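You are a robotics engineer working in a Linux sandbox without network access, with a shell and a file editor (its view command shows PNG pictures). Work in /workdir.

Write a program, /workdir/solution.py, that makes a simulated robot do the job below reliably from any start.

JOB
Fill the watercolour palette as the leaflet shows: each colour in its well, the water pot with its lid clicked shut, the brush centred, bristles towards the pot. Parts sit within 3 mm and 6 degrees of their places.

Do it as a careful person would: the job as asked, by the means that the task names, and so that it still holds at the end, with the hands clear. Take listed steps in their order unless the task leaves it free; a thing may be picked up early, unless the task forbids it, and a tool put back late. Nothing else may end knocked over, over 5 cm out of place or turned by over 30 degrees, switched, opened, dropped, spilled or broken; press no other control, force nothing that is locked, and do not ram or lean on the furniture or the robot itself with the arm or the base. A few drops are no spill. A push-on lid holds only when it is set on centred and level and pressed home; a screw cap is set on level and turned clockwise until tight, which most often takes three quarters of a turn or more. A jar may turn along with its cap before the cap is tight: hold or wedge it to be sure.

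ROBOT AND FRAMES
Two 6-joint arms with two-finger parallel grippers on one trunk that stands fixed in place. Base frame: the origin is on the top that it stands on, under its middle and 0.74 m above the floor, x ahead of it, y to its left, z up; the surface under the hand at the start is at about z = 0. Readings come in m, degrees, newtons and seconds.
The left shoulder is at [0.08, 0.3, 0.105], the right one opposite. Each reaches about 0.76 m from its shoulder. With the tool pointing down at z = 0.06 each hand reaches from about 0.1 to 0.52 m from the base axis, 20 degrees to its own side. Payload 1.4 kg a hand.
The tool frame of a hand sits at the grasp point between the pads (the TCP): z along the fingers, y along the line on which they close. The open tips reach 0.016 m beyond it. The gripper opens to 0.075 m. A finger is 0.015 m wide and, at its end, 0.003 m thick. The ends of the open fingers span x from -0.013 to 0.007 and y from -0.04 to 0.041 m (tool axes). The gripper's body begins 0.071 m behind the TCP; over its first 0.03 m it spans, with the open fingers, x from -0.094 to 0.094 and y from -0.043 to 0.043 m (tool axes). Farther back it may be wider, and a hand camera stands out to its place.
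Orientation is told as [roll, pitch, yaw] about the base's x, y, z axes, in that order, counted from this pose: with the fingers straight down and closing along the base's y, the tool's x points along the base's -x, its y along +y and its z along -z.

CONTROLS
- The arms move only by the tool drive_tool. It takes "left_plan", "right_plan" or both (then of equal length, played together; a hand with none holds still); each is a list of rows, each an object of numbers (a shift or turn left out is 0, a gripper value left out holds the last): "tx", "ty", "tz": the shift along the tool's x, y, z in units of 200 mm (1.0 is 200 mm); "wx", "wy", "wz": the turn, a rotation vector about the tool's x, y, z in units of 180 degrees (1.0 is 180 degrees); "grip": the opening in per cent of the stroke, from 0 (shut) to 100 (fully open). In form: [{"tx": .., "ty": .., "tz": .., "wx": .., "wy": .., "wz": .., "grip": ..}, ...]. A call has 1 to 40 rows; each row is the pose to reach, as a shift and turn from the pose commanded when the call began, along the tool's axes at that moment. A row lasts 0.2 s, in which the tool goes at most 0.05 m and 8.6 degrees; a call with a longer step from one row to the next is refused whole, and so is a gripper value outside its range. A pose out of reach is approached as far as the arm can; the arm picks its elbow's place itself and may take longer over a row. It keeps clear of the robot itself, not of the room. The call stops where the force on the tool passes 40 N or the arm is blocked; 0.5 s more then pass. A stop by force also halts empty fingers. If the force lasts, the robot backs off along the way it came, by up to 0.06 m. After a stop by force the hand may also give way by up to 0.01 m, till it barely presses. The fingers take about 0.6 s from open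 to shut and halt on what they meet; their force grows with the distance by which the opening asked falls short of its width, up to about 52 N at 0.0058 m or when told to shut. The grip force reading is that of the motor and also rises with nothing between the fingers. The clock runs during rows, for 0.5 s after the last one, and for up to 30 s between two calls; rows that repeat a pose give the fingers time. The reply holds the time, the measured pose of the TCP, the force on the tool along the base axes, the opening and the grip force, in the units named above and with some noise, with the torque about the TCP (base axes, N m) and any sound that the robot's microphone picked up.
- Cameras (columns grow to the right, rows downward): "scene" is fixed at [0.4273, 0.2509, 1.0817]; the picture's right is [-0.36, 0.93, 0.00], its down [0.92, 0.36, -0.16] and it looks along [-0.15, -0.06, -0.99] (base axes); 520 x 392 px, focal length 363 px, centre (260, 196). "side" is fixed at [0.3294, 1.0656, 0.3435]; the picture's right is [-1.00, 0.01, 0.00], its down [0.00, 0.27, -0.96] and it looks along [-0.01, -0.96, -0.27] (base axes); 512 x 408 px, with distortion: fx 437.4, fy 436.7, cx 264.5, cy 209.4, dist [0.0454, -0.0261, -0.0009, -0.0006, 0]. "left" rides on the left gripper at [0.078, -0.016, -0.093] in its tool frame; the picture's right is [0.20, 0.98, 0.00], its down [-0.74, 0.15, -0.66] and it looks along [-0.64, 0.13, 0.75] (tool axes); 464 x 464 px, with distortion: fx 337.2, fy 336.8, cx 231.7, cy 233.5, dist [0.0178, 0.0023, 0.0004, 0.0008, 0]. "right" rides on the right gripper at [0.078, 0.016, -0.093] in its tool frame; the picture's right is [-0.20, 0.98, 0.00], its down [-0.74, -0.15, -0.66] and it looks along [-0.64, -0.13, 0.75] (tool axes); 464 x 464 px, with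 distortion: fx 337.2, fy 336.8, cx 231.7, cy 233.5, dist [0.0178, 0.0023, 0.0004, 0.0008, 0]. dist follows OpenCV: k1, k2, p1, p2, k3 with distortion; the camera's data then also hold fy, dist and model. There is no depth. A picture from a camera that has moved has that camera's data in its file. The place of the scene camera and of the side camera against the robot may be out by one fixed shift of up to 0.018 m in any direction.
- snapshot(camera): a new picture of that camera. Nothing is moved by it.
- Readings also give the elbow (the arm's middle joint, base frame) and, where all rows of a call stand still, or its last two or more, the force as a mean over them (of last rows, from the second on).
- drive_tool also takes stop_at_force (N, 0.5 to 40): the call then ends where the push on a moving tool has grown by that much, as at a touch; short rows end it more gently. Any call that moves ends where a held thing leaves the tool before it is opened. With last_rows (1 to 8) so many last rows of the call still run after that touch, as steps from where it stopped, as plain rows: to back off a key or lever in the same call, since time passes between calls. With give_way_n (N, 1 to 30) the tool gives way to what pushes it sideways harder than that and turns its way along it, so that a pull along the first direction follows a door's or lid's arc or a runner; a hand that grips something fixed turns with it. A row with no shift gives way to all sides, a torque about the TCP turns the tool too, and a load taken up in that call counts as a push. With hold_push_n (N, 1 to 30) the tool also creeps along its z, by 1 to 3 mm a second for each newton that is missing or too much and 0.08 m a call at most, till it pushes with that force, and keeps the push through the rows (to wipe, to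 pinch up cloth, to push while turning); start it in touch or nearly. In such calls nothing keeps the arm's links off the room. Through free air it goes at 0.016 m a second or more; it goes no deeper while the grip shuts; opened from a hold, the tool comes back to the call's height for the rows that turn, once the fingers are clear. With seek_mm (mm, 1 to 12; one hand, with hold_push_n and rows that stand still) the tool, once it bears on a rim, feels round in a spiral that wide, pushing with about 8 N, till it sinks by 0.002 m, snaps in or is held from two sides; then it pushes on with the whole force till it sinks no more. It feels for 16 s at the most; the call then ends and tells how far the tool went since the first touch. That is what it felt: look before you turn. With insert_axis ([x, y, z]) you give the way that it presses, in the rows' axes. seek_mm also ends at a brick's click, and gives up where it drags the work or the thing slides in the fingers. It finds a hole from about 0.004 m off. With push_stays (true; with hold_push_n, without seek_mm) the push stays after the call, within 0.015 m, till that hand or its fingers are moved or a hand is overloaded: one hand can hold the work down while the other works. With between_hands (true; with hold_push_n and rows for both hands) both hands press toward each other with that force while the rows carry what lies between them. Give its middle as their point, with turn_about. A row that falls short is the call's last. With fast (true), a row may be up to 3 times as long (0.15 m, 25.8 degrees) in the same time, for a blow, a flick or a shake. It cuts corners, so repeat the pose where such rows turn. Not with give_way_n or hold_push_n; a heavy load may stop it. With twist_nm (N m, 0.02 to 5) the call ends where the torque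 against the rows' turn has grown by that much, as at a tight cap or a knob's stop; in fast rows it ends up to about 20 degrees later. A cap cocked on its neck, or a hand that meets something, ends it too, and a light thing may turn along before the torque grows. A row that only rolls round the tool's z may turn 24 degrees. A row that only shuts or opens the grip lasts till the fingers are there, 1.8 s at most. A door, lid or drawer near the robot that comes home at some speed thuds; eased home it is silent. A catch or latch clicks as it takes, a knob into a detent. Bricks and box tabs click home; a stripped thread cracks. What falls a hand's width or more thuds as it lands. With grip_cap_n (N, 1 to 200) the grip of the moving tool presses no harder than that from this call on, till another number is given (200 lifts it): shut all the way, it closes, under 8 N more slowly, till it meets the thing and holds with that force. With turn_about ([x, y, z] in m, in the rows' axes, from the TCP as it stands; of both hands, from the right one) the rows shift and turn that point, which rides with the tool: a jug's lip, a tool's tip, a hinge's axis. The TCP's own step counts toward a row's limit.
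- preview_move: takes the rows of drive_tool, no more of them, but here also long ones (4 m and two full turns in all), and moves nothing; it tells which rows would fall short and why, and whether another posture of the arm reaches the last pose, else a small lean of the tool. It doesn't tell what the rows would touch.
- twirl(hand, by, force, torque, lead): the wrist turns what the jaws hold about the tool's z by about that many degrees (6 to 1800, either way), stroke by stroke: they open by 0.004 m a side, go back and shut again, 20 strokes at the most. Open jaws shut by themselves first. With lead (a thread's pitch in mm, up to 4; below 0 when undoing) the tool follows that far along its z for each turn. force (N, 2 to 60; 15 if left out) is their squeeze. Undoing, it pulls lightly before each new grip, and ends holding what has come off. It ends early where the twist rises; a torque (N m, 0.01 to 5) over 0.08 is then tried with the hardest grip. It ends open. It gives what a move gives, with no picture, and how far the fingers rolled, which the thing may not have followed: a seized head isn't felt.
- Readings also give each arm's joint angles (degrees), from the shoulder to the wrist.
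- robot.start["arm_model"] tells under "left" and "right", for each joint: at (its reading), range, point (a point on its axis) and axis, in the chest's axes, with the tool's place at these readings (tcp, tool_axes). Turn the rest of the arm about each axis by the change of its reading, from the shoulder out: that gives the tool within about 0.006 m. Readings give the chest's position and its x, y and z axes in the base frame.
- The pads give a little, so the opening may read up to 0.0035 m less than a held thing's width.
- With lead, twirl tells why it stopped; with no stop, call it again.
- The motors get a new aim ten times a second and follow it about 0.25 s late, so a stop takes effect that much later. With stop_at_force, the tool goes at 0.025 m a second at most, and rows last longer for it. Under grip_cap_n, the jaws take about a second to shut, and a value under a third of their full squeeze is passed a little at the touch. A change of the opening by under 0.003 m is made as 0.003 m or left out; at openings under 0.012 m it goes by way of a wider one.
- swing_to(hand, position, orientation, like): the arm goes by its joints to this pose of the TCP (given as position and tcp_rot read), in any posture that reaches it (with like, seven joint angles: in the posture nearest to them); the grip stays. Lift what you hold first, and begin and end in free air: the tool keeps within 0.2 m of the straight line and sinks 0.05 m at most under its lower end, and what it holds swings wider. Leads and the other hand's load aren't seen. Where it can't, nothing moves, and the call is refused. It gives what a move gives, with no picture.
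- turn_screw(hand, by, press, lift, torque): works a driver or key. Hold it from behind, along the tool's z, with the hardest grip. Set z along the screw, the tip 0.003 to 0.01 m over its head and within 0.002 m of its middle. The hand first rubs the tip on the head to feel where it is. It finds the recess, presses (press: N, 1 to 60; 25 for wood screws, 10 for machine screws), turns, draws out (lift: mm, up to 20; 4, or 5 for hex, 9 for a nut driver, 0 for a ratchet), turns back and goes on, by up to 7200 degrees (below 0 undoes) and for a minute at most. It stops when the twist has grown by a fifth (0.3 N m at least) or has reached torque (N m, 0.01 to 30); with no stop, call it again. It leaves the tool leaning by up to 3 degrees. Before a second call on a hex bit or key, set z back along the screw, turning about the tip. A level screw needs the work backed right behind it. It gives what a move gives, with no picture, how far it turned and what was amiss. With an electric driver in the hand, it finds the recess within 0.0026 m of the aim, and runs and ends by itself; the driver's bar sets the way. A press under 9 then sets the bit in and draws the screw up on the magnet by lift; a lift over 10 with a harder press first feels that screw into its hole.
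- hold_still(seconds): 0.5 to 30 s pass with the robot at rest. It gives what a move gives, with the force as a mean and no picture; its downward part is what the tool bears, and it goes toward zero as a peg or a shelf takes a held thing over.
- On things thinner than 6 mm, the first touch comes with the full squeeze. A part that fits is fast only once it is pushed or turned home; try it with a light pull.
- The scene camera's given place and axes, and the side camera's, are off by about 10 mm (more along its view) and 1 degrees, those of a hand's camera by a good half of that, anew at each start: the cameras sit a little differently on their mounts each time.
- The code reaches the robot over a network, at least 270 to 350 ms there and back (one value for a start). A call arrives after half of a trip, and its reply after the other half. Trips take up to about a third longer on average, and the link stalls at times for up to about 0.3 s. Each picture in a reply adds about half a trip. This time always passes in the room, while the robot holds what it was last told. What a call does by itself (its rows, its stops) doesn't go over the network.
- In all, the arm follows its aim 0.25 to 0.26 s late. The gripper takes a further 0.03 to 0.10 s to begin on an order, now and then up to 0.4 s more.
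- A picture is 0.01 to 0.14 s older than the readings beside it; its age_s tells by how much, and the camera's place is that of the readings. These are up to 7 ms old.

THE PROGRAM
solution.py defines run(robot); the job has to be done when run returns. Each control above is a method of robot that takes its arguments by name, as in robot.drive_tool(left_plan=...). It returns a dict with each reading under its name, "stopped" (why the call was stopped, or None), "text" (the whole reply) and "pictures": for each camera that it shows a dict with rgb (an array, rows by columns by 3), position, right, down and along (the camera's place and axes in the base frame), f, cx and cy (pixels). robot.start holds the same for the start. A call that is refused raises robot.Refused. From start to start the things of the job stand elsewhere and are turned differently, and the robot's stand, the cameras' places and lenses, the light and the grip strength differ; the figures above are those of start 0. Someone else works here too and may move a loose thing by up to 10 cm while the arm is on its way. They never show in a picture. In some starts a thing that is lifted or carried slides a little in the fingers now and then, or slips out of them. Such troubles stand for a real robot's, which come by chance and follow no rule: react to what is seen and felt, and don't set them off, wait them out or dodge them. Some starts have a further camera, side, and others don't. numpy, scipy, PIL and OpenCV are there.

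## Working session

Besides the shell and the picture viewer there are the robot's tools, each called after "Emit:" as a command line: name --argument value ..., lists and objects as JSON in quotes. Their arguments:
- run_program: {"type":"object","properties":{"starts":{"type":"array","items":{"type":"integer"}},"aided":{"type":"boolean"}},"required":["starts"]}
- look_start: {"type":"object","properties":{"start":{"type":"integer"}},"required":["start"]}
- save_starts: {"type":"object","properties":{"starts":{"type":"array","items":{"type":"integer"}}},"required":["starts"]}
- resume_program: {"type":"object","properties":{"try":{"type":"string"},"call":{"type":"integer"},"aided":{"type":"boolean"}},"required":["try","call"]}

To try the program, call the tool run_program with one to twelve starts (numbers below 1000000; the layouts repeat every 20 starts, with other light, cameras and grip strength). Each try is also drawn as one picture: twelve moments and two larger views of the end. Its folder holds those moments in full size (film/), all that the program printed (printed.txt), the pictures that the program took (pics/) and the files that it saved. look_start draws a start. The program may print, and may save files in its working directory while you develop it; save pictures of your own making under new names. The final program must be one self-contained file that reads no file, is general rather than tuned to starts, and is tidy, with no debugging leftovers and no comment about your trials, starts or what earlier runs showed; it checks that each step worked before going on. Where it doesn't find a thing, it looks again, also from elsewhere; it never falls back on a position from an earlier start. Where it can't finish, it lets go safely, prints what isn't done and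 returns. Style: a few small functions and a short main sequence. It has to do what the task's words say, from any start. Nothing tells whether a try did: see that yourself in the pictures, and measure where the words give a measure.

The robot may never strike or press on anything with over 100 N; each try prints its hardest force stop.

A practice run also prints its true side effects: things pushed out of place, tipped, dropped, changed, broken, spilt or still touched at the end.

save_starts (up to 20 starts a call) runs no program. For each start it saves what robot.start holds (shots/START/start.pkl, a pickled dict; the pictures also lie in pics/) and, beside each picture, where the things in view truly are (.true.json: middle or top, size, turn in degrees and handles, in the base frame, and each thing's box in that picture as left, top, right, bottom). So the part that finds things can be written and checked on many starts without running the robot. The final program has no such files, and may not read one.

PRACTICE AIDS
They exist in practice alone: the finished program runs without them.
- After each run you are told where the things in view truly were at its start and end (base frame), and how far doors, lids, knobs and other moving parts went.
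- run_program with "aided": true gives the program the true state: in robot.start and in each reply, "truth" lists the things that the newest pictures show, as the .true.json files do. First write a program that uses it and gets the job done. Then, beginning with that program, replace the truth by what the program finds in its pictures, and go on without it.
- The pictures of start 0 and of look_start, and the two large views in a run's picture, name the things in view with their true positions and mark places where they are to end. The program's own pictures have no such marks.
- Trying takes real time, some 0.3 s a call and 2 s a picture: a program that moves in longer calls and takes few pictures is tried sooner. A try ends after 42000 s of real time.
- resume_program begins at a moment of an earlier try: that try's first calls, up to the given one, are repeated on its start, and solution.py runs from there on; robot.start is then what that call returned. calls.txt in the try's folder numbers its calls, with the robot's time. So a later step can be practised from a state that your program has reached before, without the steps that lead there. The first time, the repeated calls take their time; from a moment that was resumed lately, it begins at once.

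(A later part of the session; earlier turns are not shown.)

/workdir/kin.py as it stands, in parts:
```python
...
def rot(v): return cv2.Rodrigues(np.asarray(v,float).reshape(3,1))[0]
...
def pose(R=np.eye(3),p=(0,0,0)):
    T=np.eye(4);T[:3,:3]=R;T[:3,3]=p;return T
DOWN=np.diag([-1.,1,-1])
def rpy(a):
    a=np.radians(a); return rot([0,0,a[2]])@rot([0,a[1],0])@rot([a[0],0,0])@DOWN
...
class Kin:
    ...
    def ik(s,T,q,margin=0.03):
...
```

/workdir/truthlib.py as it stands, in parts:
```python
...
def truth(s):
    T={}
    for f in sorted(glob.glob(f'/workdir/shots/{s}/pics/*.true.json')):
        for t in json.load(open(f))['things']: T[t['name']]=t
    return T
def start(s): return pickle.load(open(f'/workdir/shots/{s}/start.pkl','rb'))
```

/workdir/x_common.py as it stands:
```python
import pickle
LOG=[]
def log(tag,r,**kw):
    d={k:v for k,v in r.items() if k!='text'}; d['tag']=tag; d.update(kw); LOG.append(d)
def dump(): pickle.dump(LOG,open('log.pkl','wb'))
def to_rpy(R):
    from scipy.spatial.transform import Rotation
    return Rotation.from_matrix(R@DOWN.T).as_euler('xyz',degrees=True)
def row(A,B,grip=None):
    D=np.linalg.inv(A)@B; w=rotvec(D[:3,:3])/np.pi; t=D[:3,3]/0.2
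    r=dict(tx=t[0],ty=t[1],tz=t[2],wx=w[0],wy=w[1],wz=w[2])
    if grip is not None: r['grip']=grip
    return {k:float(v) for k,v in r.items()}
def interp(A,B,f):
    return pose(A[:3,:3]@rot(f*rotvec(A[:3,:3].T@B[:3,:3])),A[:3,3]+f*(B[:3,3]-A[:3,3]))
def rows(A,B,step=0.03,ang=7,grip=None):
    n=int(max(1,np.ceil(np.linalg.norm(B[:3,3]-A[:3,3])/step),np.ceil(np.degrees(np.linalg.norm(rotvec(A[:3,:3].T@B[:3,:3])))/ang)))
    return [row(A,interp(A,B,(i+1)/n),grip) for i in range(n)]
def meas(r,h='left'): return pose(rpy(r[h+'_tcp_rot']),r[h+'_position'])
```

Emit:
run_program --starts '[0]' --aided true

```text
start 0: the program ran to its end; ended at 39 s after 37 calls; force stops 0; side effects: none; picture: runs/003_start0/film.png
truly, at the start (base frame, m): beech palette middle [0.375, 0.163, 0.028], turned -135.0 degrees; white watercolour pan middle [0.192, 0.006, 0.016], turned 26.0 degrees; yellow watercolour pan middle [0.689, 0.328, 0.011], turned 3.0 degrees; orange watercolour pan middle [0.182, -0.119, 0.012], turned 88.0 degrees; red watercolour pan middle [0.655, 0.264, 0.013], turned -114.0 degrees; pink watercolour pan middle [0.482, 0.372, 0.016], turned -8.0 degrees; purple watercolour pan middle [0.127, 0.113, 0.016], turned -97.0 degrees; blue watercolour pan middle [0.296, 0.445, 0.007], turned 171.0 degrees; green watercolour pan middle [0.1, 0.019, 0.016], turned 74.0 degrees; brown watercolour pan middle [0.594, 0.346, 0.016], turned -143.0 degrees; black watercolour pan middle [0.492, 0.111, 0.015], turned 41.0 degrees; steel water pot middle [0.266, -0.01, 0.027], turned 131.0 degrees; wash brush middle [0.288, 0.247, 0.022], turned -135.0 degrees; teal pot lid middle [0.23, -0.161, 0.011], turned 155.0 degrees; watercolour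 board middle [0.361, 0.177, 0.009], turned -135.0 degrees; watercolour palette leaflet middle [0.548, -0.01, 0.133], turned -135.0 degrees
truly, at the end (base frame, m): beech palette middle [0.375, 0.163, 0.028], turned -135.0 degrees; white watercolour pan middle [0.192, 0.006, 0.016], turned 26.0 degrees; yellow watercolour pan middle [0.689, 0.328, 0.011], turned 3.0 degrees; orange watercolour pan middle [0.182, -0.119, 0.012], turned 88.0 degrees; red watercolour pan middle [0.655, 0.264, 0.013], turned -114.0 degrees; pink watercolour pan middle [0.482, 0.372, 0.016], turned -8.0 degrees; purple watercolour pan middle [0.127, 0.113, 0.016], turned -97.0 degrees; blue watercolour pan middle [0.296, 0.445, 0.007], turned 171.0 degrees; green watercolour pan middle [0.1, 0.019, 0.016], turned 74.0 degrees; brown watercolour pan middle [0.594, 0.346, 0.016], turned -143.0 degrees; black watercolour pan middle [0.492, 0.111, 0.015], turned 41.0 degrees; steel water pot middle [0.266, -0.01, 0.027], turned 131.0 degrees; wash brush middle [0.288, 0.247, 0.022], turned -135.0 degrees; teal pot lid middle [0.23, -0.161, 0.011], turned 155.0 degrees; watercolour board middle [0.361, 0.177, 0.009], turned -135.0 degrees; watercolour palette leaflet middle [0.548, -0.01, 0.133], turned -135.0 degrees
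ool's z of", 'chest position', 'chest axes', 'truth', 'pictures']
leaflet1 [0.36, 0.24, 0.17] [0, -25, -45] [0.36, 0.2377, 0.1672] [-0.9, -24.3, -44.3] [8.2, -2.1, 0.0, 97.2, 65.3, 75.3, -33.7] None
leaflet2 [0.42, 0.12, 0.15] [0, -35, -45] [0.418, 0.1204, 0.1496] [-1.3, -34.3, -44.2] [23.2, 7.9, 0.0, 94.0, 46.0, 77.1, -17.7] None
pal1 [0.4, 0.14, 0.1] [0, 0, -45] [0.3994, 0.1364, 0.1] [-1.0, -0.2, -45.1] [27.4, 33.9, 0.0, 66.2, 80.0, 89.0, -17.7] None
pal2 [0.38, 0.16, 0.07] [0, 0, -45] [0.379, 0.1565, 0.0674] [-1.3, 0.6, -45.0] [26.1, 28.2, 0.0, 82.5, 70.2, 89.0, -18.9] None
pal3 [0.33, 0.11, 0.07] [0, 0, -45] [0.3277, 0.1061, 0.066] [-1.3, 0.9, -45.2] [36.5, 24.5, 0.0, 88.3, 68.2, 88.9, -8.7] None
pot [0.29, 0.02, 0.09] [0, 0, -45] [0.2871, 0.0148, 0.0902] [-1.3, -0.1, -45.3] [50.3, 30.8, 0.0, 73.2, 75.8, 88.7, 5.0] None
lid [0.26, -0.09, 0.08] [0, -15, -55] [0.2571, -0.0918, 0.0826] [-1.0, -14.4, -54.8] [62.9, 34.3, 0.0, 68.7, 62.5, 91.0, 7.8] None
white [0.2, 0.0, 0.06] [0, 0, -55] [0.2, -0.0034, 0.0615] [-0.3, 0.2, -54.9] [63.9, 24.6, 0.0, 89.1, 66.5, 89.6, 9.0] None
up [0.25, 0.2, 0.1] [0, 0, -45] [0.2503, 0.1967, 0.0977] [-0.7, 0.0, -45.0] [30.8, -2.3, 0.0, 113.1, 69.4, 89.3, -14.2] None
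brush [0.3, 0.24, 0.08] [0, 0, -45] [0.2943, 0.2377, 0.0792] [-0.8, 0.5, -45.0] [19.1, 3.8, 0.0, 111.3, 65.7, 89.5, -25.9] None
up [0.35, 0.3, 0.12] [0, 0, 0] [0.3468, 0.2978, 0.1177] [-0.3, 0.5, -0.1] [0.2, 13.3, 0.0, 91.5, 75.7, 89.7, 0.2] None
g60 [0.35, 0.3, 0.12] [0, 0, 0] [0.3471, 0.2975, 0.1177] [-0.4, 0.4, -0.2] [0.3, 13.3, 0.0, 91.5, 75.6, 89.6, 0.1] None
g32 [0.35, 0.3, 0.12] [0, 0, 0] [0.348, 0.2977, 0.1178] [-0.4, 0.4, 0.1] [0.2, 13.4, 0.0, 91.3, 75.7, 89.6, 0.3] None
g0 [0.35, 0.3, 0.12] [0, 0, 0] [0.348, 0.2975, 0.1178] [-0.4, 0.4, 0.0] [0.3, 13.4, 0.0, 91.2, 75.7, 89.6, 0.3] None
SWING t: 37.4
left_position: [0.3012, 0.4004, 0.12]
left_tcp_rot: [-0.1, 0.0, 89.7]
left_ft_force: [2.4, 1.5, 0.7]
left_moment: [-0.01, -0.02, 0.02]
left_opening: 0.0
left_gripper_force: 40.0
left_joint angles: [-30.9, 1.9, 0.0, 103.8, 74.2, 90.0, 58.8]
left_elbow: [0.0851, 0.315, 0.369]
right_position: [0.3949, -0.2958, 0.1239]
right_tcp_rot: [0.3, 2.4, 0.0]
right_ft_force: [-0.7, -0.3, 0.5]
right_moment: [0.04, 0.0, 0.02]
right_opening: 0.0749
right_gripper_force: 0.0
right_joint angles: [0.5, 26.4, 0.0, 72.7, 83.3, 89.7, 0.5]
right_elbow: [0.197, -0.2992, 0.342]
chest position: [0.0001, 0.0001, 0.105]
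chest axes: [[1.0, 0.0001, 0.0], [-0.0001, 1.0, 0.0], [0.0, 0.0, 1.0]]
```

```bash
cd /workdir; ls runs/003_start0 runs/003_start0/pics | head -30; head -c 3500 runs/003_start0/printed.txt; cat > mont.py <<'E'
import cv2,numpy as np,pickle
def mont(ims,path='/workdir/tmp/a.png',cols=3,scale=1.0,labels=None):
    ims=[cv2.resize(np.ascontiguousarray(i),None,fx=scale,fy=scale,interpolation=cv2.INTER_CUBIC if scale>1 else cv2.INTER_AREA) for i in ims]
    H=max(i.shape[0] for i in ims);W=max(i.shape[1] for i in ims);n=len(ims);rws=-(-n//cols)
    o=np.zeros((H*rws,W*min(cols,n),3),np.uint8)
    for k,i in enumerate(ims):
        if i.ndim==2: i=np.dstack([i]*3)
        y,x=k//cols*H,k%cols*W; o[y:y+i.shape[0],x:x+i.shape[1]]=i
        if labels: cv2.putText(o,str(labels[k]),(x+3,y+14),0,0.5,(0,0,0),3);cv2.putText(o,str(labels[k]),(x+3,y+14),0,0.5,(255,255,0),1)
    cv2.imwrite(path,o[:,:,::-1])
E
python3 -c "
from mont import *
L=pickle.load(open('runs/003_start0/log.pkl','rb'))
P=[(l['tag'],c,p['rgb']) for l in L for c,p in l['pictures'].items()]
print([(a,b) for a,b,_ in P])
P=[p for p in P if p[1]=='left']
mont([p[2] for p in P[:12]],labels=[p[0] for p in P],cols=4)
"
```

```text
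runs/003_start0:
calls.txt
film
film.png
log.pkl
pics
printed.txt
solution.py

runs/003_start0/pics:
000_left.json
000_left.png
000_right.json
000_right.png
000_scene.json
000_scene.png
000_side.json
000_side.png
005_left.json
005_left.png
008_left.json
008_left.png
009_side.json
009_side.png
010_scene.json
010_scene.png
012_left.json
012_left.png
014_left.json
014_left.png
['Refused', 'start']
PREVIEW left hand would fall short: row 1 (row 1: joint 4 at its end (1 is at the shoulder); short by 0.008 m and 0.0 degrees; no clear posture reaches the last pose from here; it does with the tool turned by [11.0, -11.0, 0.0] degrees about the base axes)
PREVIEW2 left hand would fall short: row 1 (row 1: joint 4 at its end (1 is at the shoulder); short by 0.349 m and 0.0 degrees; no clear posture reaches the last pose from here)
DRIVE t: 1.8
left_position: [0.3985, 0.2966, 0.1169]
left_tcp_rot: [-0.3, 0.8, 0.1]
left_ft_force: [-0.7, 0.0, -0.1]
left_mean force: [0.13, -0.45, -0.38]
left_moment: [-0.02, 0.02, -0.01]
left_opening: 0.0749
left_gripper_force: 0.1
left_joint angles: [0.4, 25.5, 0.0, 75.3, 80.0, 89.7, 0.4]
left_elbow: [0.194, 0.2991, 0.3431]
right_position: [0.3949, -0.296, 0.124]
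right_tcp_rot: [0.3, 2.4, 0.0]
right_ft_force: [0.0, -0.3, -0.5]
right_mean force: [0.27, -0.44, 0.17]
right_moment: [0.01, -0.02, 0.01]
right_opening: 0.0749
right_gripper_force: 0.0
right_joint angles: [0.5, 26.4, 0.0, 72.7, 83.3, 89.7, 0.5]
right_elbow: [0.197, -0.2992, 0.342]
left joints allow a turn about the tool's z of: [120.0, -120.0]
chest position: [0.0001, 0.0001, 0.105]
chest axes: [[1.0, 0.0, 0.0], [0.0, 1.0, 0.0], [0.0, 0.0, 1.0]] [] ['stopped', 'text', 't', 'left_position', 'left_tcp_rot', 'left_ft_force', 'left_mean force', 'left_moment', 'left_opening', 'left_gripper_force', 'left_joint angles', 'left_elbow', 'right_position', 'right_tcp_rot', 'right_ft_force', 'right_mean force', 'right_moment', 'right_opening', 'right_gripper_force', 'right_joint angles', 'right_elbow', "left joints allow a turn about the tool's z of", 'chest position', 'chest axes', 'truth', 'pictures']
leaflet1 [0.36, 0.24, 0.17] [0, -25, -45] [0.36, 0.2377, 0.1672] [-0.9, -24.3, -44.3] [8.2, -2.1, 0.0, 97.2, 65.3, 75.3, -33.7] None
leaflet2 [0.42, 0.12, 0.15] [0, -35, -45] [0.418, 0.1204, 0.1496] [-1.3, -34.3, -44.2] [23.2, 7.9, 0.0, 94.0, 46.0, 77.1, -17.7] None
pal1 [0.4, 0.14, 0.1] [0, 0, -45] [0.3994, 0.1364, 0.1] [-1.0, -0.2, -45.1] [27.4, 33.9, 0.0, 66.2, 80.0, 89.0, -17.7] None
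pal2 [0.38, 0.16, 0.07] [0, 0, -45] [0.379, 0.1565, 0.0674] [-1.3, 0.6, -45.0] [26.1, 28.2, 0.0, 82.5, 70.2, 89.0, -18.9] None
pal3 [0.33, 0.11, 0.07] [0, 0, -45] [0.3277, 0.1061, 0.066] [-1.3, 0.9, -45.2] [36.5, 24.5, 0.0, 88.3, 68.2, 88.9, -8.7] None
pot [0.29, 0.02, 0.09] [0, 0, -45] [0.2871, 0.0148, 0.0902] [-1.3, -0.1, -45.3] [50.3, 30.8, 0.0, 73.2, 75.8, 88.7, 5.0] None
lid [0.26, -0.09, 0.08] [0, -15, -55] [0.2571, -0.0918, 0.0826] [-1.0, -14.4, -54.8] [62.9, 34.3, 0.0, 68.7, 62.5, 91.0, 7.8] None
white [0.2, 0.0, 0.06] [0, 0, -55] [0.2, -0.0034, 0.0615] [-0.3, 0.2, -54.9] [63.9, 24.6, 0.0, 89.1, 66.5, 89.6, 9.0] None
up [0.25, 0.2, 0.1] [0, 0, -45] [0.2503, 0.1967, 0.0977] [-0.7, 0.0, -45.0] [30.8, -2.3, 0.0, 113.1, 69.4, 89.3, -14.2] None
brush [0.3, 0.24, 0.08] [0, 0, -45] [0.2943, 0.2377, 0.0792] [-0.8, 0.5, -45.0] [19.1, 3.8, 0.0, 111.3, 65.7, 89.5, -25.9] None
up [0.35, 0.3, 0.12] [0, 0, 0] [0.3468, 0.2978, 0.1177] [-0.3, 0.5, -0.1] [0.2, 13.3, 0.0, 91.5, 75.7, 89.7, 0.2] None
g60 [0.35, 0.3, 0.12] [0, 0, 0] [0.3471, 0.2975, 0.1177] [-0.4, 0.4, -0.2] [0.3, 13.3, 0.0, 91.5, 75.6, 89.6, 0.1] None
g32 [0.35, 0.3, 0.12] [0, 0, 0] [0.348, 0.2977, 0.1178] [-0.4, 0.4, 0.1] [0.2, 13.4, 0.0, 91.3, 75.7, 89.6, 0.3] None
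g0 [0.35, 0.3, 0.12] [0, 0, 0] [0.348, 0.2975, 0.1178] [-0.4, 0.4, 0.0] [0.3, 13.4, 0.0, 91.2, 75.7, 89.6, 0.3] None
SWING t: 37.4
left_po[('leaflet1', 'left'), ('leaflet2', 'left'), ('leaflet2', 'side'), ('leaflet2', 'scene'), ('pal1', 'left'), ('pal2', 'left'), ('pal3', 'left'), ('pot', 'left'), ('lid', 'left'), ('white', 'left'), ('brush', 'left'), ('up', 'left'), ('up', 'side'), ('g60', 'left'), ('g32', 'left'), ('g0', 'left'), ('yaw90', 'left'), ('yaw90', 'side'), ('yaw90', 'scene')]
```

View /workdir/tmp/a.png

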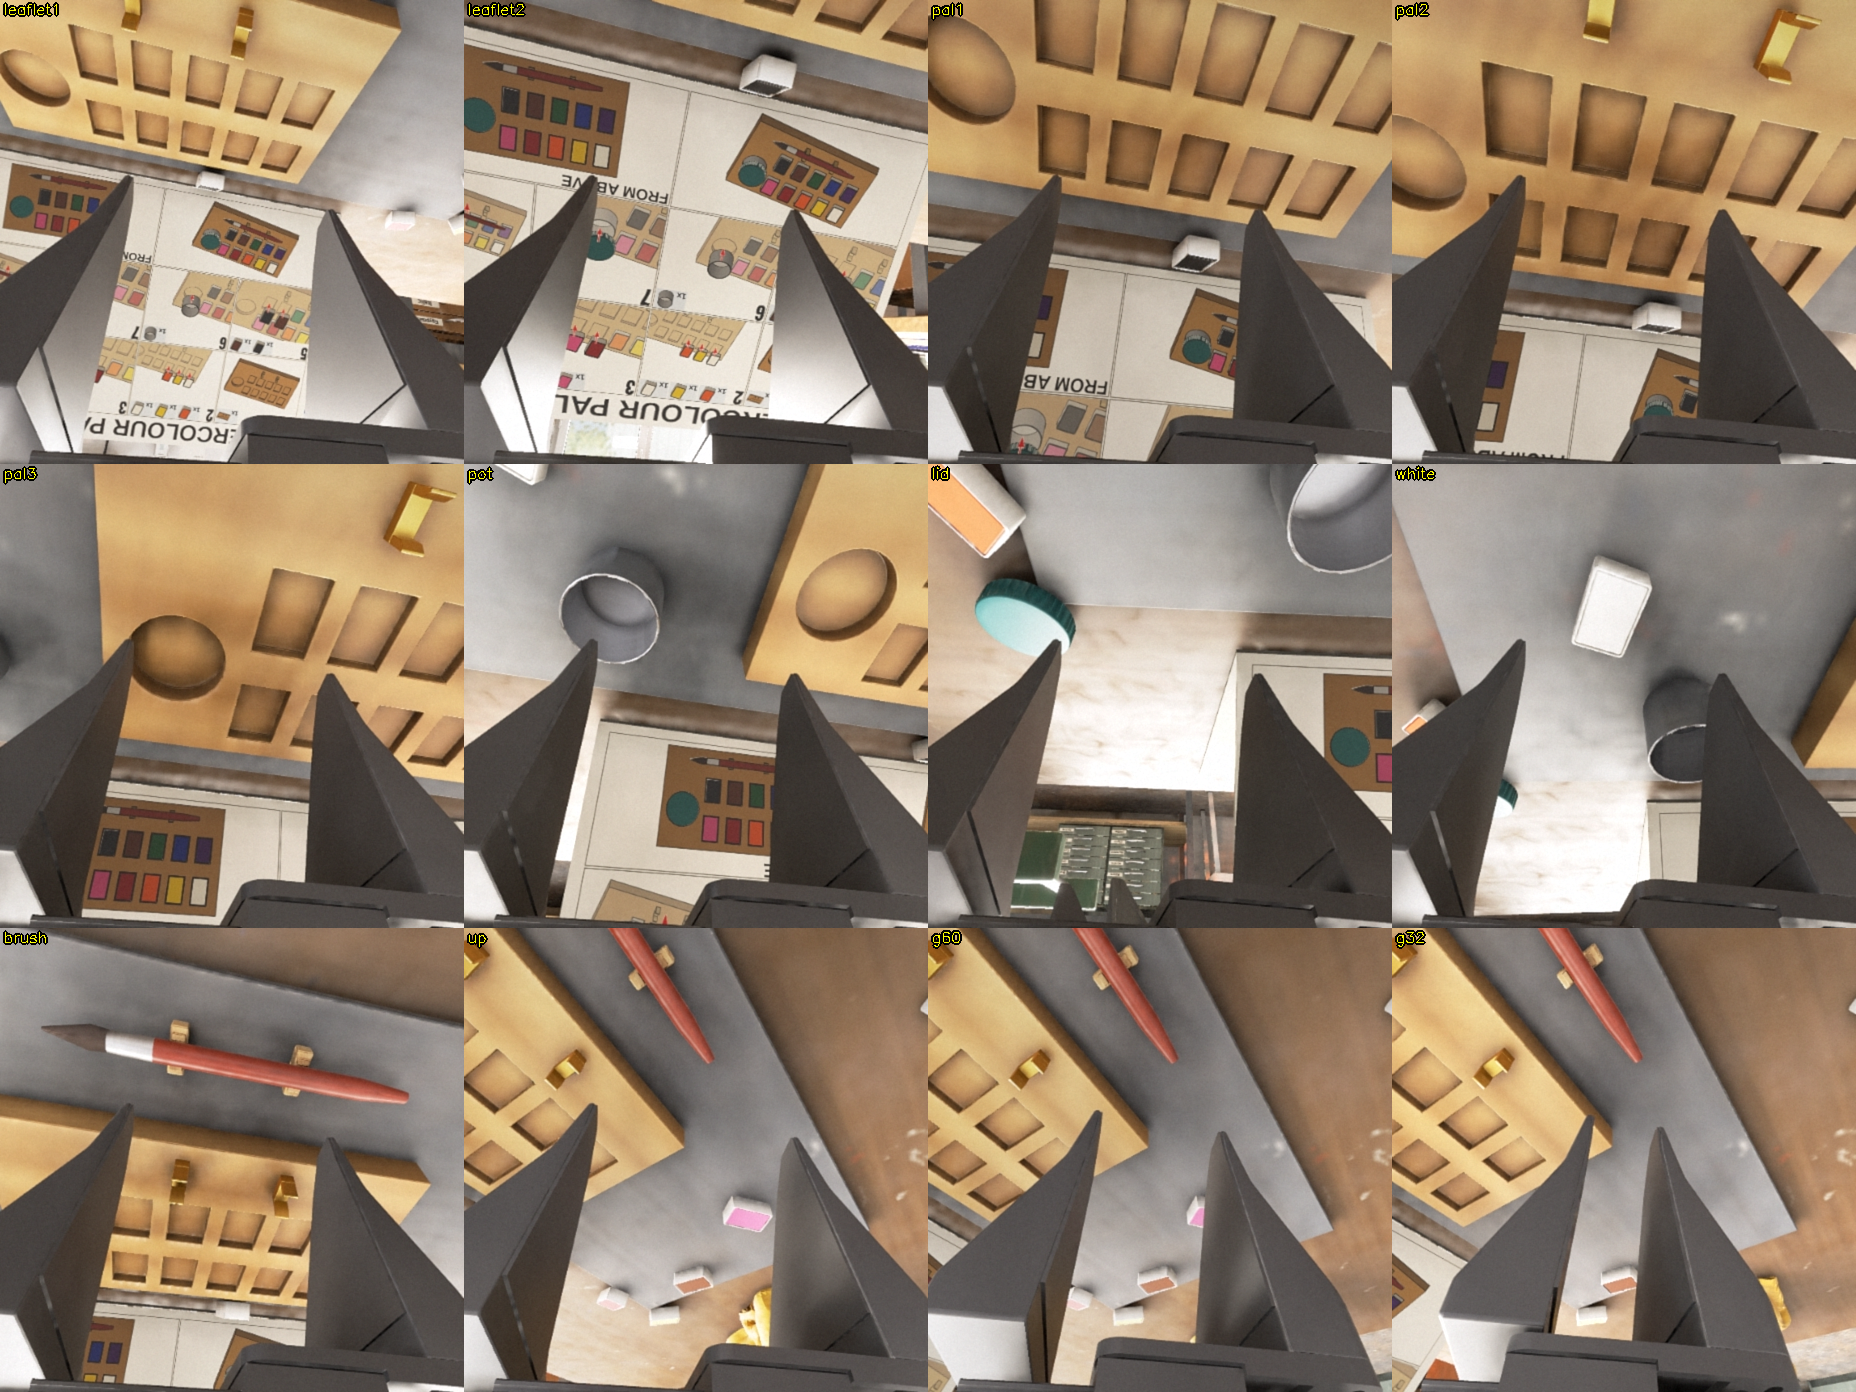

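```bash
cd /workdir; python3 -c "
from mont import *
L=pickle.load(open('runs/003_start0/log.pkl','rb'))
P={(l['tag'],c):p['rgb'] for l in L for c,p in l['pictures'].items()}
a=cv2.resize(P['leaflet2','left'][::-1,::-1],None,fx=2,fy=2,interpolation=cv2.INTER_CUBIC)
z=lambda im,x,y,w,h,s: cv2.resize(im[y:y+h,x:x+w],None,fx=s,fy=s,interpolation=cv2.INTER_CUBIC)
b=z(P['up','side'],130,50,230,230,2);c=z(P['yaw90','side'],170,50,230,230,2);d=z(P['leaflet2','side'],100,50,230,230,2); e=z(P['yaw90','scene'],230,130,153,153,3)
o=np.zeros((928,928,3),np.uint8);o[:460,:460]=b;o[:460,464:924]=c;o[464:924,:460]=d;o[464:923,464:923]=e
mont([a,o],cols=2)
"
```

```text
(no output)
```

View /workdir/tmp/a.png

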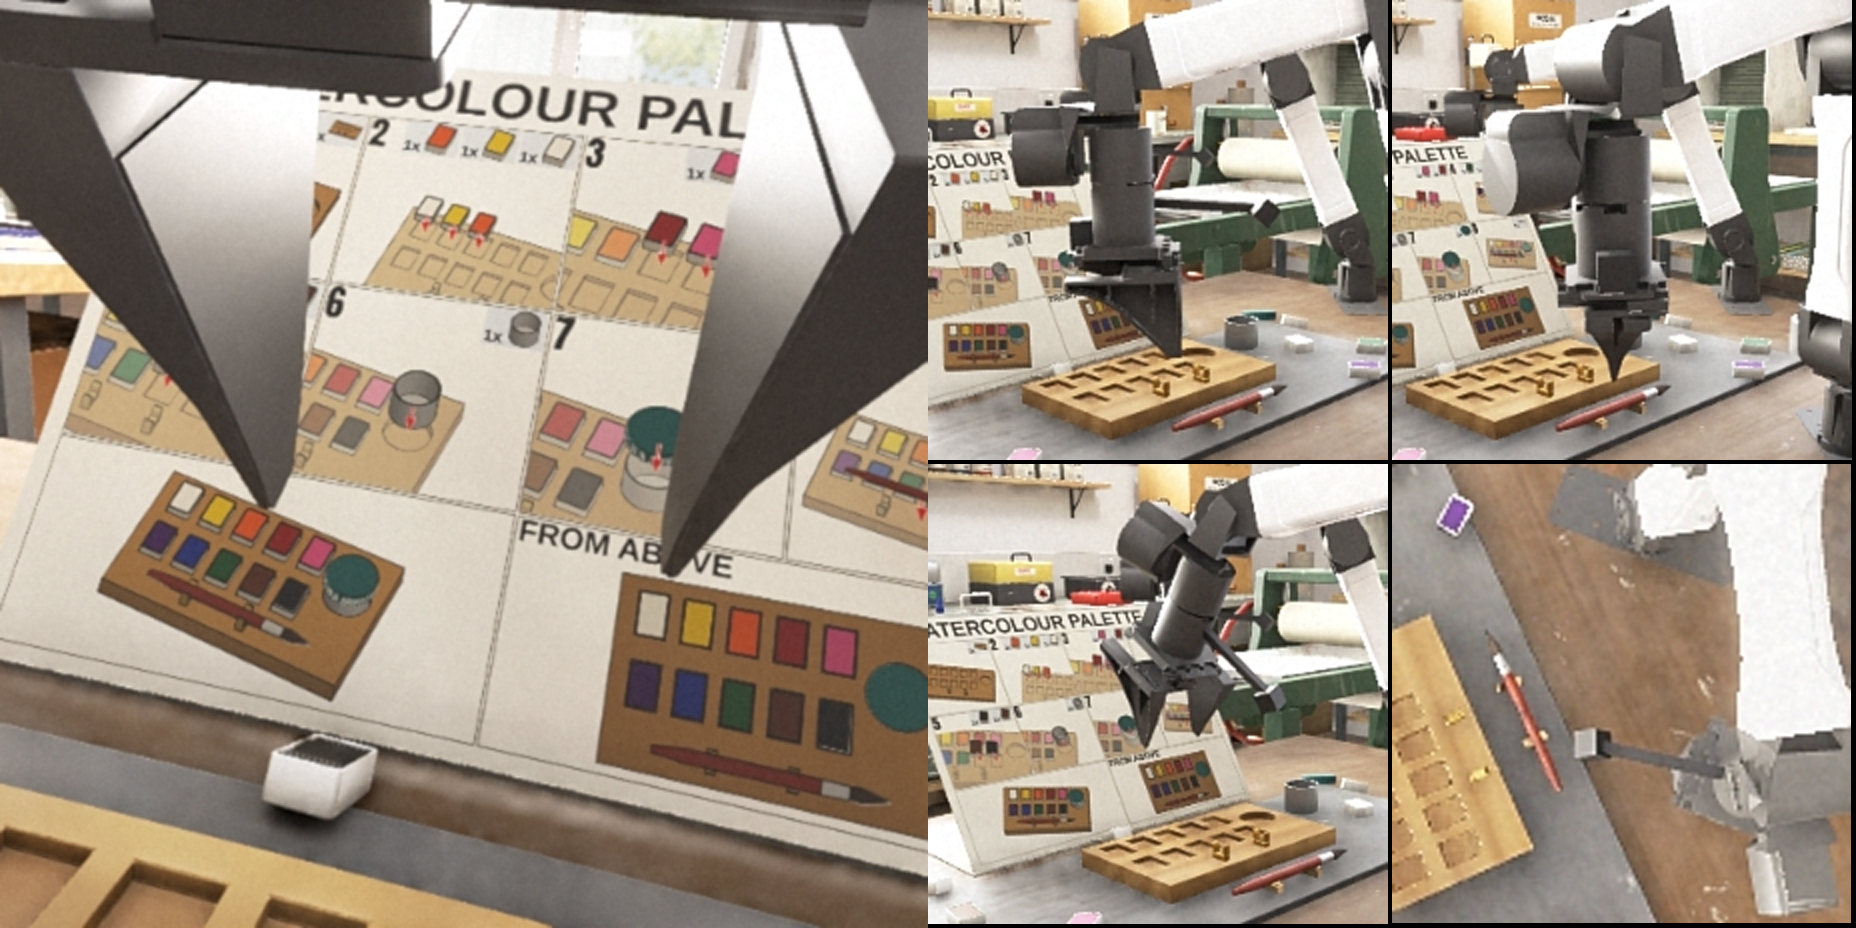

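```bash
cd /workdir; cat > cam.py <<'E'
import numpy as np, cv2
from kin import *
class Cam:
    def __init__(s,p):
        s.rgb=p['rgb']; s.K=np.array([[p['f'],0,p['cx']],[0,p.get('fy',p['f']),p['cy']],[0,0,1.]])
        s.dist=np.array(p.get('dist',np.zeros(5)),float)
        U,_,V=np.linalg.svd(np.array([p['right'],p['down'],p['along']]).T); s.T=pose(U@V,p['position'])
    def px(s,P):
        x,y=P[...,0]/P[...,2],P[...,1]/P[...,2]; k1,k2,p1,p2,k3=s.dist; r=x*x+y*y; g=1+r*(k1+r*(k2+r*k3))
        u=x*g+2*p1*x*y+p2*(r+2*x*x); v=y*g+p1*(r+2*y*y)+2*p2*x*y
        return np.stack([u*s.K[0,0]+s.K[0,2],v*s.K[1,1]+s.K[1,2]],-1)
    def project(s,P): return s.px((P-s.T[:3,3])@s.T[:3,:3])
    def warp(s,T,x0,x1,y0,y1,res,z=0):
        X,Y=np.meshgrid(np.arange(x0,x1,res),np.arange(y1,y0,-res)); P=np.stack([X,Y,X*0+z],-1)@T[:3,:3].T+T[:3,3]
        uv=s.project(P).astype(np.float32); return cv2.remap(s.rgb,uv[...,0],uv[...,1],cv2.INTER_CUBIC)
def tpose(t): return pose(rot([0,0,np.radians(t['yaw'])]),t['centre'])
E
python3 -c "
from cam import *; from truthlib import *; from mont import *
ims=[]
for s in range(20):
    T=truth(s); c=Cam(start(s)['pictures']['scene'])
    t=T.get('watercolour palette leaflet',dict(yaw=-135,centre=[0.53,-0.02,0.133]))
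    P=tpose(t)@pose(rot([np.radians(62),0,0]),[0,-0.025,0])
    ims.append(c.warp(P,-0.25,0.25,-0.19,0.05,0.0011))
mont(ims,cols=4,labels=list(range(20)))
"
```

```text
(no output)
```

View /workdir/tmp/a.png

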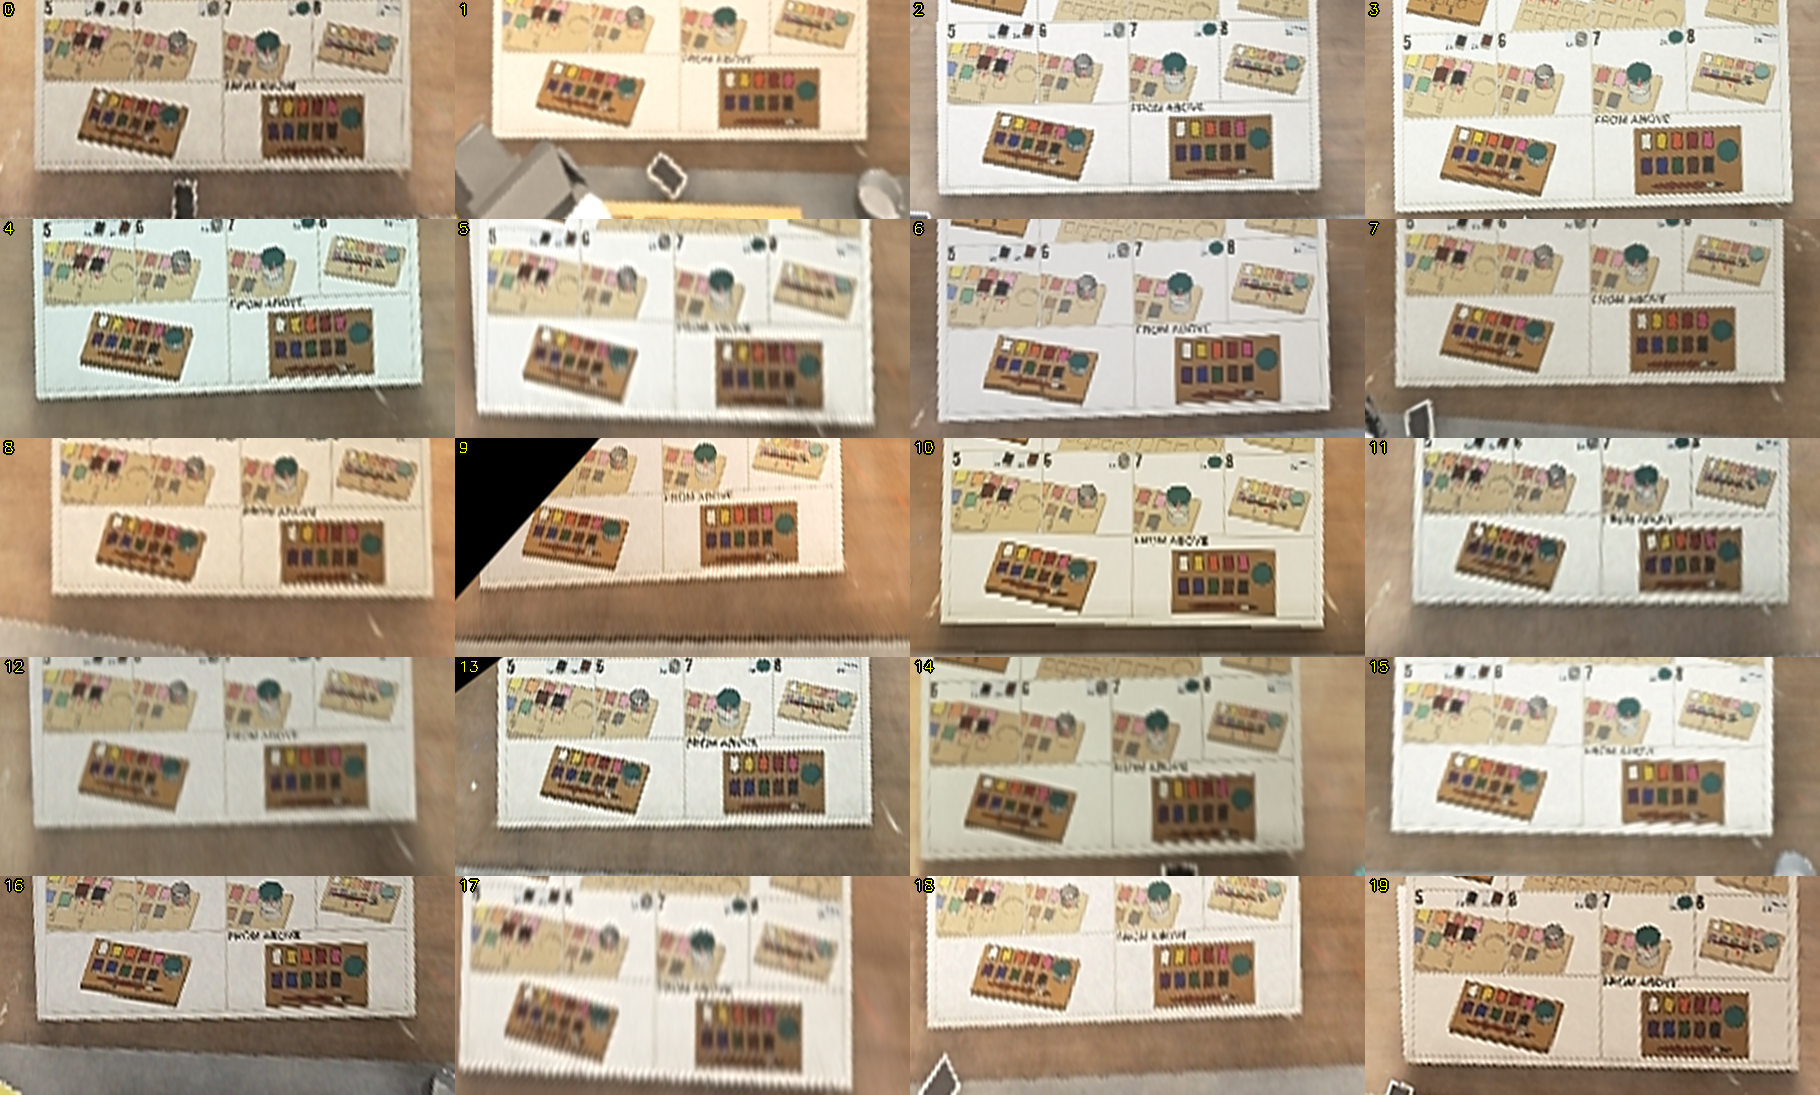

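```bash
cd /workdir; python3 -c "
from cam import *; from truthlib import *; from mont import *
L=pickle.load(open('runs/003_start0/log.pkl','rb'))
P={(l['tag'],c):p for l in L for c,p in l['pictures'].items()}
print([t for t in L[3]['truth'] if 'palette' in t['name'] or 'brush' in t['name']] if isinstance(L[3]['truth'],list) else L[3]['truth'])
T=pose(rot([0,0,np.radians(-135)]),[0.375,0.163,0.029])
ims=[Cam(P[k,'left']).warp(T,-0.15,0.15,-0.1,0.1,0.0005) for k in ('leaflet1','pal1','pal3','brush','pal2')]
ims.append(Cam(start(3)['pictures']['scene']).warp(T,-0.15,0.15,-0.1,0.1,0.0005))
mont(ims,cols=3)
"
```

```text
[{'name': 'beech palette', 'centre': [0.375, 0.163, 0.028], 'size': [0.25, 0.15, 0.037], 'yaw': -135.0, 'tilt': 0, 'foot_top_z': [0.009, 0.046]}, {'name': 'wash brush', 'centre': [0.288, 0.247, 0.022], 'size': [0.173, 0.012, 0.012], 'yaw': -135.0, 'tilt': 9, 'foot_top_z': [0.016, 0.029]}, {'name': 'watercolour palette leaflet', 'centre': [0.548, -0.01, 0.133], 'size': [0.42, 0.193, 0.265], 'yaw': -135.0, 'tilt': 0, 'foot_top_z': [0.0, 0.265]}]
```

View /workdir/tmp/a.png

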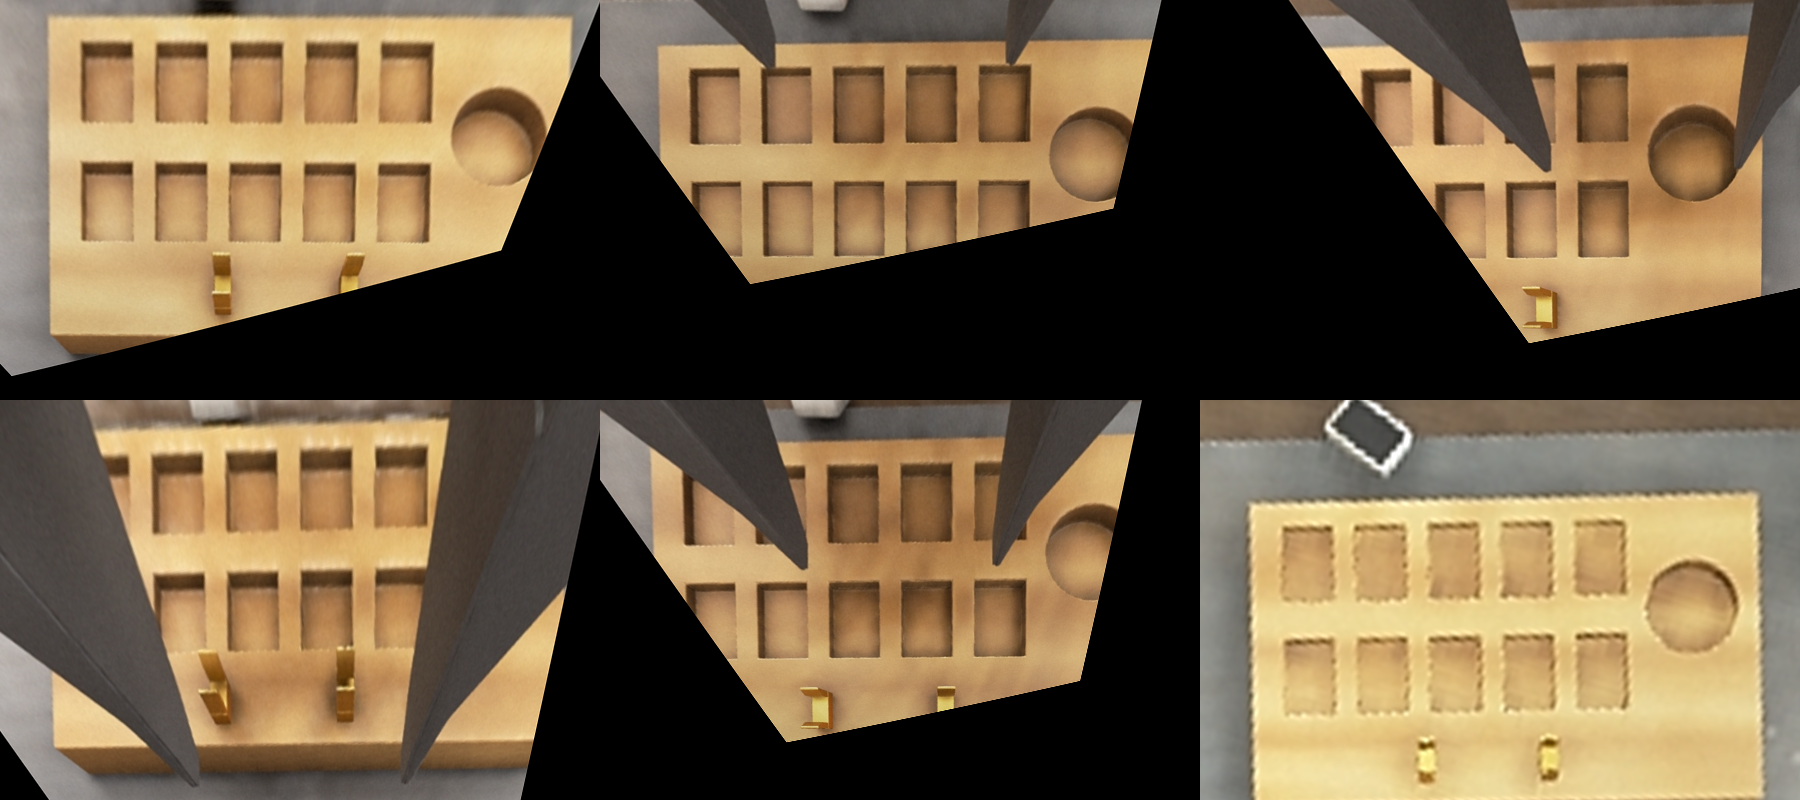

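```bash
cd /workdir; cat > x2.py <<'E'
def run(robot):
    st=robot.start; rng=np.random.default_rng(1); k=Kin(st,'left')
    C=None
    def go(B,tag,grip=None,cams=('left',),**kw):
        nonlocal C
        r=robot.drive_tool(left_plan=rows(C,B,grip=grip,**kw)); C=B
        if r['stopped']: print(tag,r['stopped'])
        if not cams: log(tag,r,cmd=B)
        for c in cams:
            r=robot.snapshot(camera=c); log(tag,r,cmd=B)
    robot.swing_to(hand='left',position=[0.3,0.3,0.12],orientation=[0,0,0]); C=pose(DOWN,[0.3,0.3,0.12])
    for g in (100,70,40,10,100): go(C,'g%d'%g,grip=g)
    n=0
    while n<24:
        yaw=rng.uniform(-130,80); R=rpy([rng.uniform(-12,12),rng.uniform(-20,8),yaw])
        p=np.array([0.365,0.165,0])+np.r_[rng.uniform(-0.05,0.05,2),rng.uniform(0.085,0.14)]
        B=pose(R,p); q,e=k.ik(B,k.q0,0.08)
        if e>1e-4: continue
        go(B,'view'); n+=1
    B=pose(rpy([0,0,-45]),[0.38,0.16,0.07]); go(B,'base')
    for ax in range(3):
        for d in [1]*8+[-1]*8:
            B=B.copy(); B[ax,3]+=d*0.001*(1 if ax==2 else -1); go(B,'step%d'%ax)
    dump()
E
cat kin.py x_common.py x2.py > solution.py
```

```text
(no output)
```

Emit:
run_program --starts '[0,3,8]'

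```text
start 0: the program ran to its end; ended at 190 s after 157 calls; force stops 0; side effects: none; picture: runs/004_start0/film.png
truly, at the start (base frame, m): beech palette middle [0.375, 0.163, 0.028], turned -135.0 degrees; white watercolour pan middle [0.192, 0.006, 0.016], turned 26.0 degrees; yellow watercolour pan middle [0.689, 0.328, 0.011], turned 3.0 degrees; orange watercolour pan middle [0.182, -0.119, 0.012], turned 88.0 degrees; red watercolour pan middle [0.655, 0.264, 0.013], turned -114.0 degrees; pink watercolour pan middle [0.482, 0.372, 0.016], turned -8.0 degrees; purple watercolour pan middle [0.127, 0.113, 0.016], turned -97.0 degrees; blue watercolour pan middle [0.296, 0.445, 0.007], turned 171.0 degrees; green watercolour pan middle [0.1, 0.019, 0.016], turned 74.0 degrees; brown watercolour pan middle [0.594, 0.346, 0.016], turned -143.0 degrees; black watercolour pan middle [0.492, 0.111, 0.015], turned 41.0 degrees; steel water pot middle [0.266, -0.01, 0.027], turned 131.0 degrees; wash brush middle [0.288, 0.247, 0.022], turned -135.0 degrees; teal pot lid middle [0.23, -0.161, 0.011], turned 155.0 degrees; watercolour board middle [0.361, 0.177, 0.009], turned -135.0 degrees; watercolour palette leaflet middle [0.548, -0.01, 0.133], turned -135.0 degrees
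truly, at the end (base frame, m): beech palette middle [0.375, 0.163, 0.028], turned -135.0 degrees; white watercolour pan middle [0.192, 0.006, 0.016], turned 26.0 degrees; yellow watercolour pan middle [0.689, 0.328, 0.011], turned 3.0 degrees; orange watercolour pan middle [0.182, -0.119, 0.012], turned 88.0 degrees; red watercolour pan middle [0.655, 0.264, 0.013], turned -114.0 degrees; pink watercolour pan middle [0.482, 0.372, 0.016], turned -8.0 degrees; purple watercolour pan middle [0.127, 0.113, 0.016], turned -97.0 degrees; blue watercolour pan middle [0.296, 0.445, 0.007], turned 171.0 degrees; green watercolour pan middle [0.1, 0.019, 0.016], turned 74.0 degrees; brown watercolour pan middle [0.594, 0.346, 0.016], turned -143.0 degrees; black watercolour pan middle [0.492, 0.111, 0.015], turned 41.0 degrees; steel water pot middle [0.266, -0.01, 0.027], turned 131.0 degrees; wash brush middle [0.288, 0.247, 0.022], turned -135.0 degrees; teal pot lid middle [0.23, -0.161, 0.011], turned 155.0 degrees; watercolour board middle [0.361, 0.177, 0.009], turned -135.0 degrees; watercolour palette leaflet middle [0.548, -0.01, 0.133], turned -135.0 degrees

start 3: the program ran to its end; ended at 179 s after 157 calls; force stops 0; side effects: none; picture: runs/004_start3/film.png
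truly, at the start (base frame, m): beech palette middle [0.375, 0.163, 0.028], turned -135.0 degrees; white watercolour pan middle [0.242, 0.041, 0.016], turned -78.0 degrees; yellow watercolour pan middle [0.568, 0.299, 0.016], turned -132.0 degrees; orange watercolour pan middle [0.223, -0.157, 0.011], turned -90.0 degrees; red watercolour pan middle [0.625, 0.39, 0.012], turned 103.0 degrees; pink watercolour pan middle [0.487, 0.354, 0.016], turned -173.0 degrees; purple watercolour pan middle [0.11, 0.049, 0.016], turned -86.0 degrees; blue watercolour pan middle [0.556, 0.454, 0.012], turned -155.0 degrees; green watercolour pan middle [0.117, 0.164, 0.007], turned -53.0 degrees; brown watercolour pan middle [0.617, 0.313, 0.016], turned -105.0 degrees; black watercolour pan middle [0.501, 0.129, 0.016], turned 96.0 degrees; steel water pot middle [0.286, -0.018, 0.027], turned -135.0 degrees; wash brush middle [0.288, 0.247, 0.022], turned -135.0 degrees; teal pot lid middle [0.152, -0.083, 0.012], turned 153.0 degrees; watercolour palette leaflet middle [0.548, -0.01, 0.133], turned -135.0 degrees
truly, at the end (base frame, m): beech palette middle [0.375, 0.163, 0.028], turned -135.0 degrees; white watercolour pan middle [0.242, 0.041, 0.016], turned -78.0 degrees; yellow watercolour pan middle [0.568, 0.299, 0.016], turned -132.0 degrees; orange watercolour pan middle [0.223, -0.157, 0.011], turned -90.0 degrees; red watercolour pan middle [0.625, 0.39, 0.012], turned 103.0 degrees; pink watercolour pan middle [0.487, 0.354, 0.016], turned -173.0 degrees; purple watercolour pan middle [0.11, 0.049, 0.016], turned -86.0 degrees; blue watercolour pan middle [0.556, 0.454, 0.012], turned -155.0 degrees; green watercolour pan middle [0.117, 0.164, 0.007], turned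 -53.0 degrees; brown watercolour pan middle [0.617, 0.313, 0.016], turned -105.0 degrees; black watercolour pan middle [0.501, 0.129, 0.016], turned 96.0 degrees; steel water pot middle [0.286, -0.018, 0.027], turned -135.0 degrees; wash brush middle [0.288, 0.247, 0.022], turned -135.0 degrees; teal pot lid middle [0.152, -0.083, 0.012], turned 153.0 degrees; watercolour board middle [0.361, 0.177, 0.009], turned -135.0 degrees; watercolour palette leaflet middle [0.548, -0.01, 0.133], turned -135.0 degrees

start 8: the program ran to its end; ended at 178 s after 157 calls; force stops 0; side effects: none; picture: runs/004_start8/film.png
truly, at the start (base frame, m): beech palette middle [0.375, 0.163, 0.028], turned -135.0 degrees; white watercolour pan middle [0.233, 0.021, 0.016], turned 13.0 degrees; yellow watercolour pan middle [0.57, 0.308, 0.016], turned 106.0 degrees; orange watercolour pan middle [0.185, -0.03, 0.016], turned -133.0 degrees; red watercolour pan middle [0.625, 0.39, 0.012], turned 114.0 degrees; pink watercolour pan middle [0.297, 0.435, 0.007], turned 80.0 degrees; purple watercolour pan middle [0.104, 0.167, 0.007], turned 116.0 degrees; blue watercolour pan middle [0.508, 0.496, 0.013], turned 99.0 degrees; green watercolour pan middle [0.133, 0.119, 0.016], turned 145.0 degrees; brown watercolour pan middle [0.692, 0.326, 0.007], turned 29.0 degrees; black watercolour pan middle [0.524, 0.272, 0.016], turned 37.0 degrees; steel water pot middle [0.286, -0.018, 0.027], turned -135.0 degrees; wash brush middle [0.288, 0.247, 0.022], turned -135.0 degrees; teal pot lid middle [0.217, -0.09, 0.015], turned -36.0 degrees; watercolour palette leaflet middle [0.522, -0.047, 0.133], turned -130.0 degrees
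truly, at the end (base frame, m): beech palette middle [0.375, 0.163, 0.028], turned -135.0 degrees; white watercolour pan middle [0.233, 0.021, 0.016], turned 13.0 degrees; yellow watercolour pan middle [0.57, 0.308, 0.016], turned 106.0 degrees; orange watercolour pan middle [0.185, -0.03, 0.016], turned -133.0 degrees; red watercolour pan middle [0.625, 0.39, 0.012], turned 114.0 degrees; pink watercolour pan middle [0.297, 0.435, 0.007], turned 80.0 degrees; purple watercolour pan middle [0.104, 0.167, 0.007], turned 116.0 degrees; blue watercolour pan middle [0.508, 0.496, 0.013], turned 99.0 degrees; green watercolour pan middle [0.133, 0.119, 0.016], turned 145.0 degrees; brown watercolour pan middle [0.692, 0.326, 0.007], turned 29.0 degrees; black watercolour pan middle [0.524, 0.272, 0.016], turned 37.0 degrees; steel water pot middle [0.286, -0.018, 0.027], turned -135.0 degrees; wash brush middle [0.288, 0.247, 0.022], turned -135.0 degrees; teal pot lid middle [0.217, -0.09, 0.015], turned -36.0 degrees; watercolour board middle [0.361, 0.177, 0.009], turned -135.0 degrees; watercolour palette leaflet middle [0.522, -0.047, 0.133], turned -130.0 degrees
```

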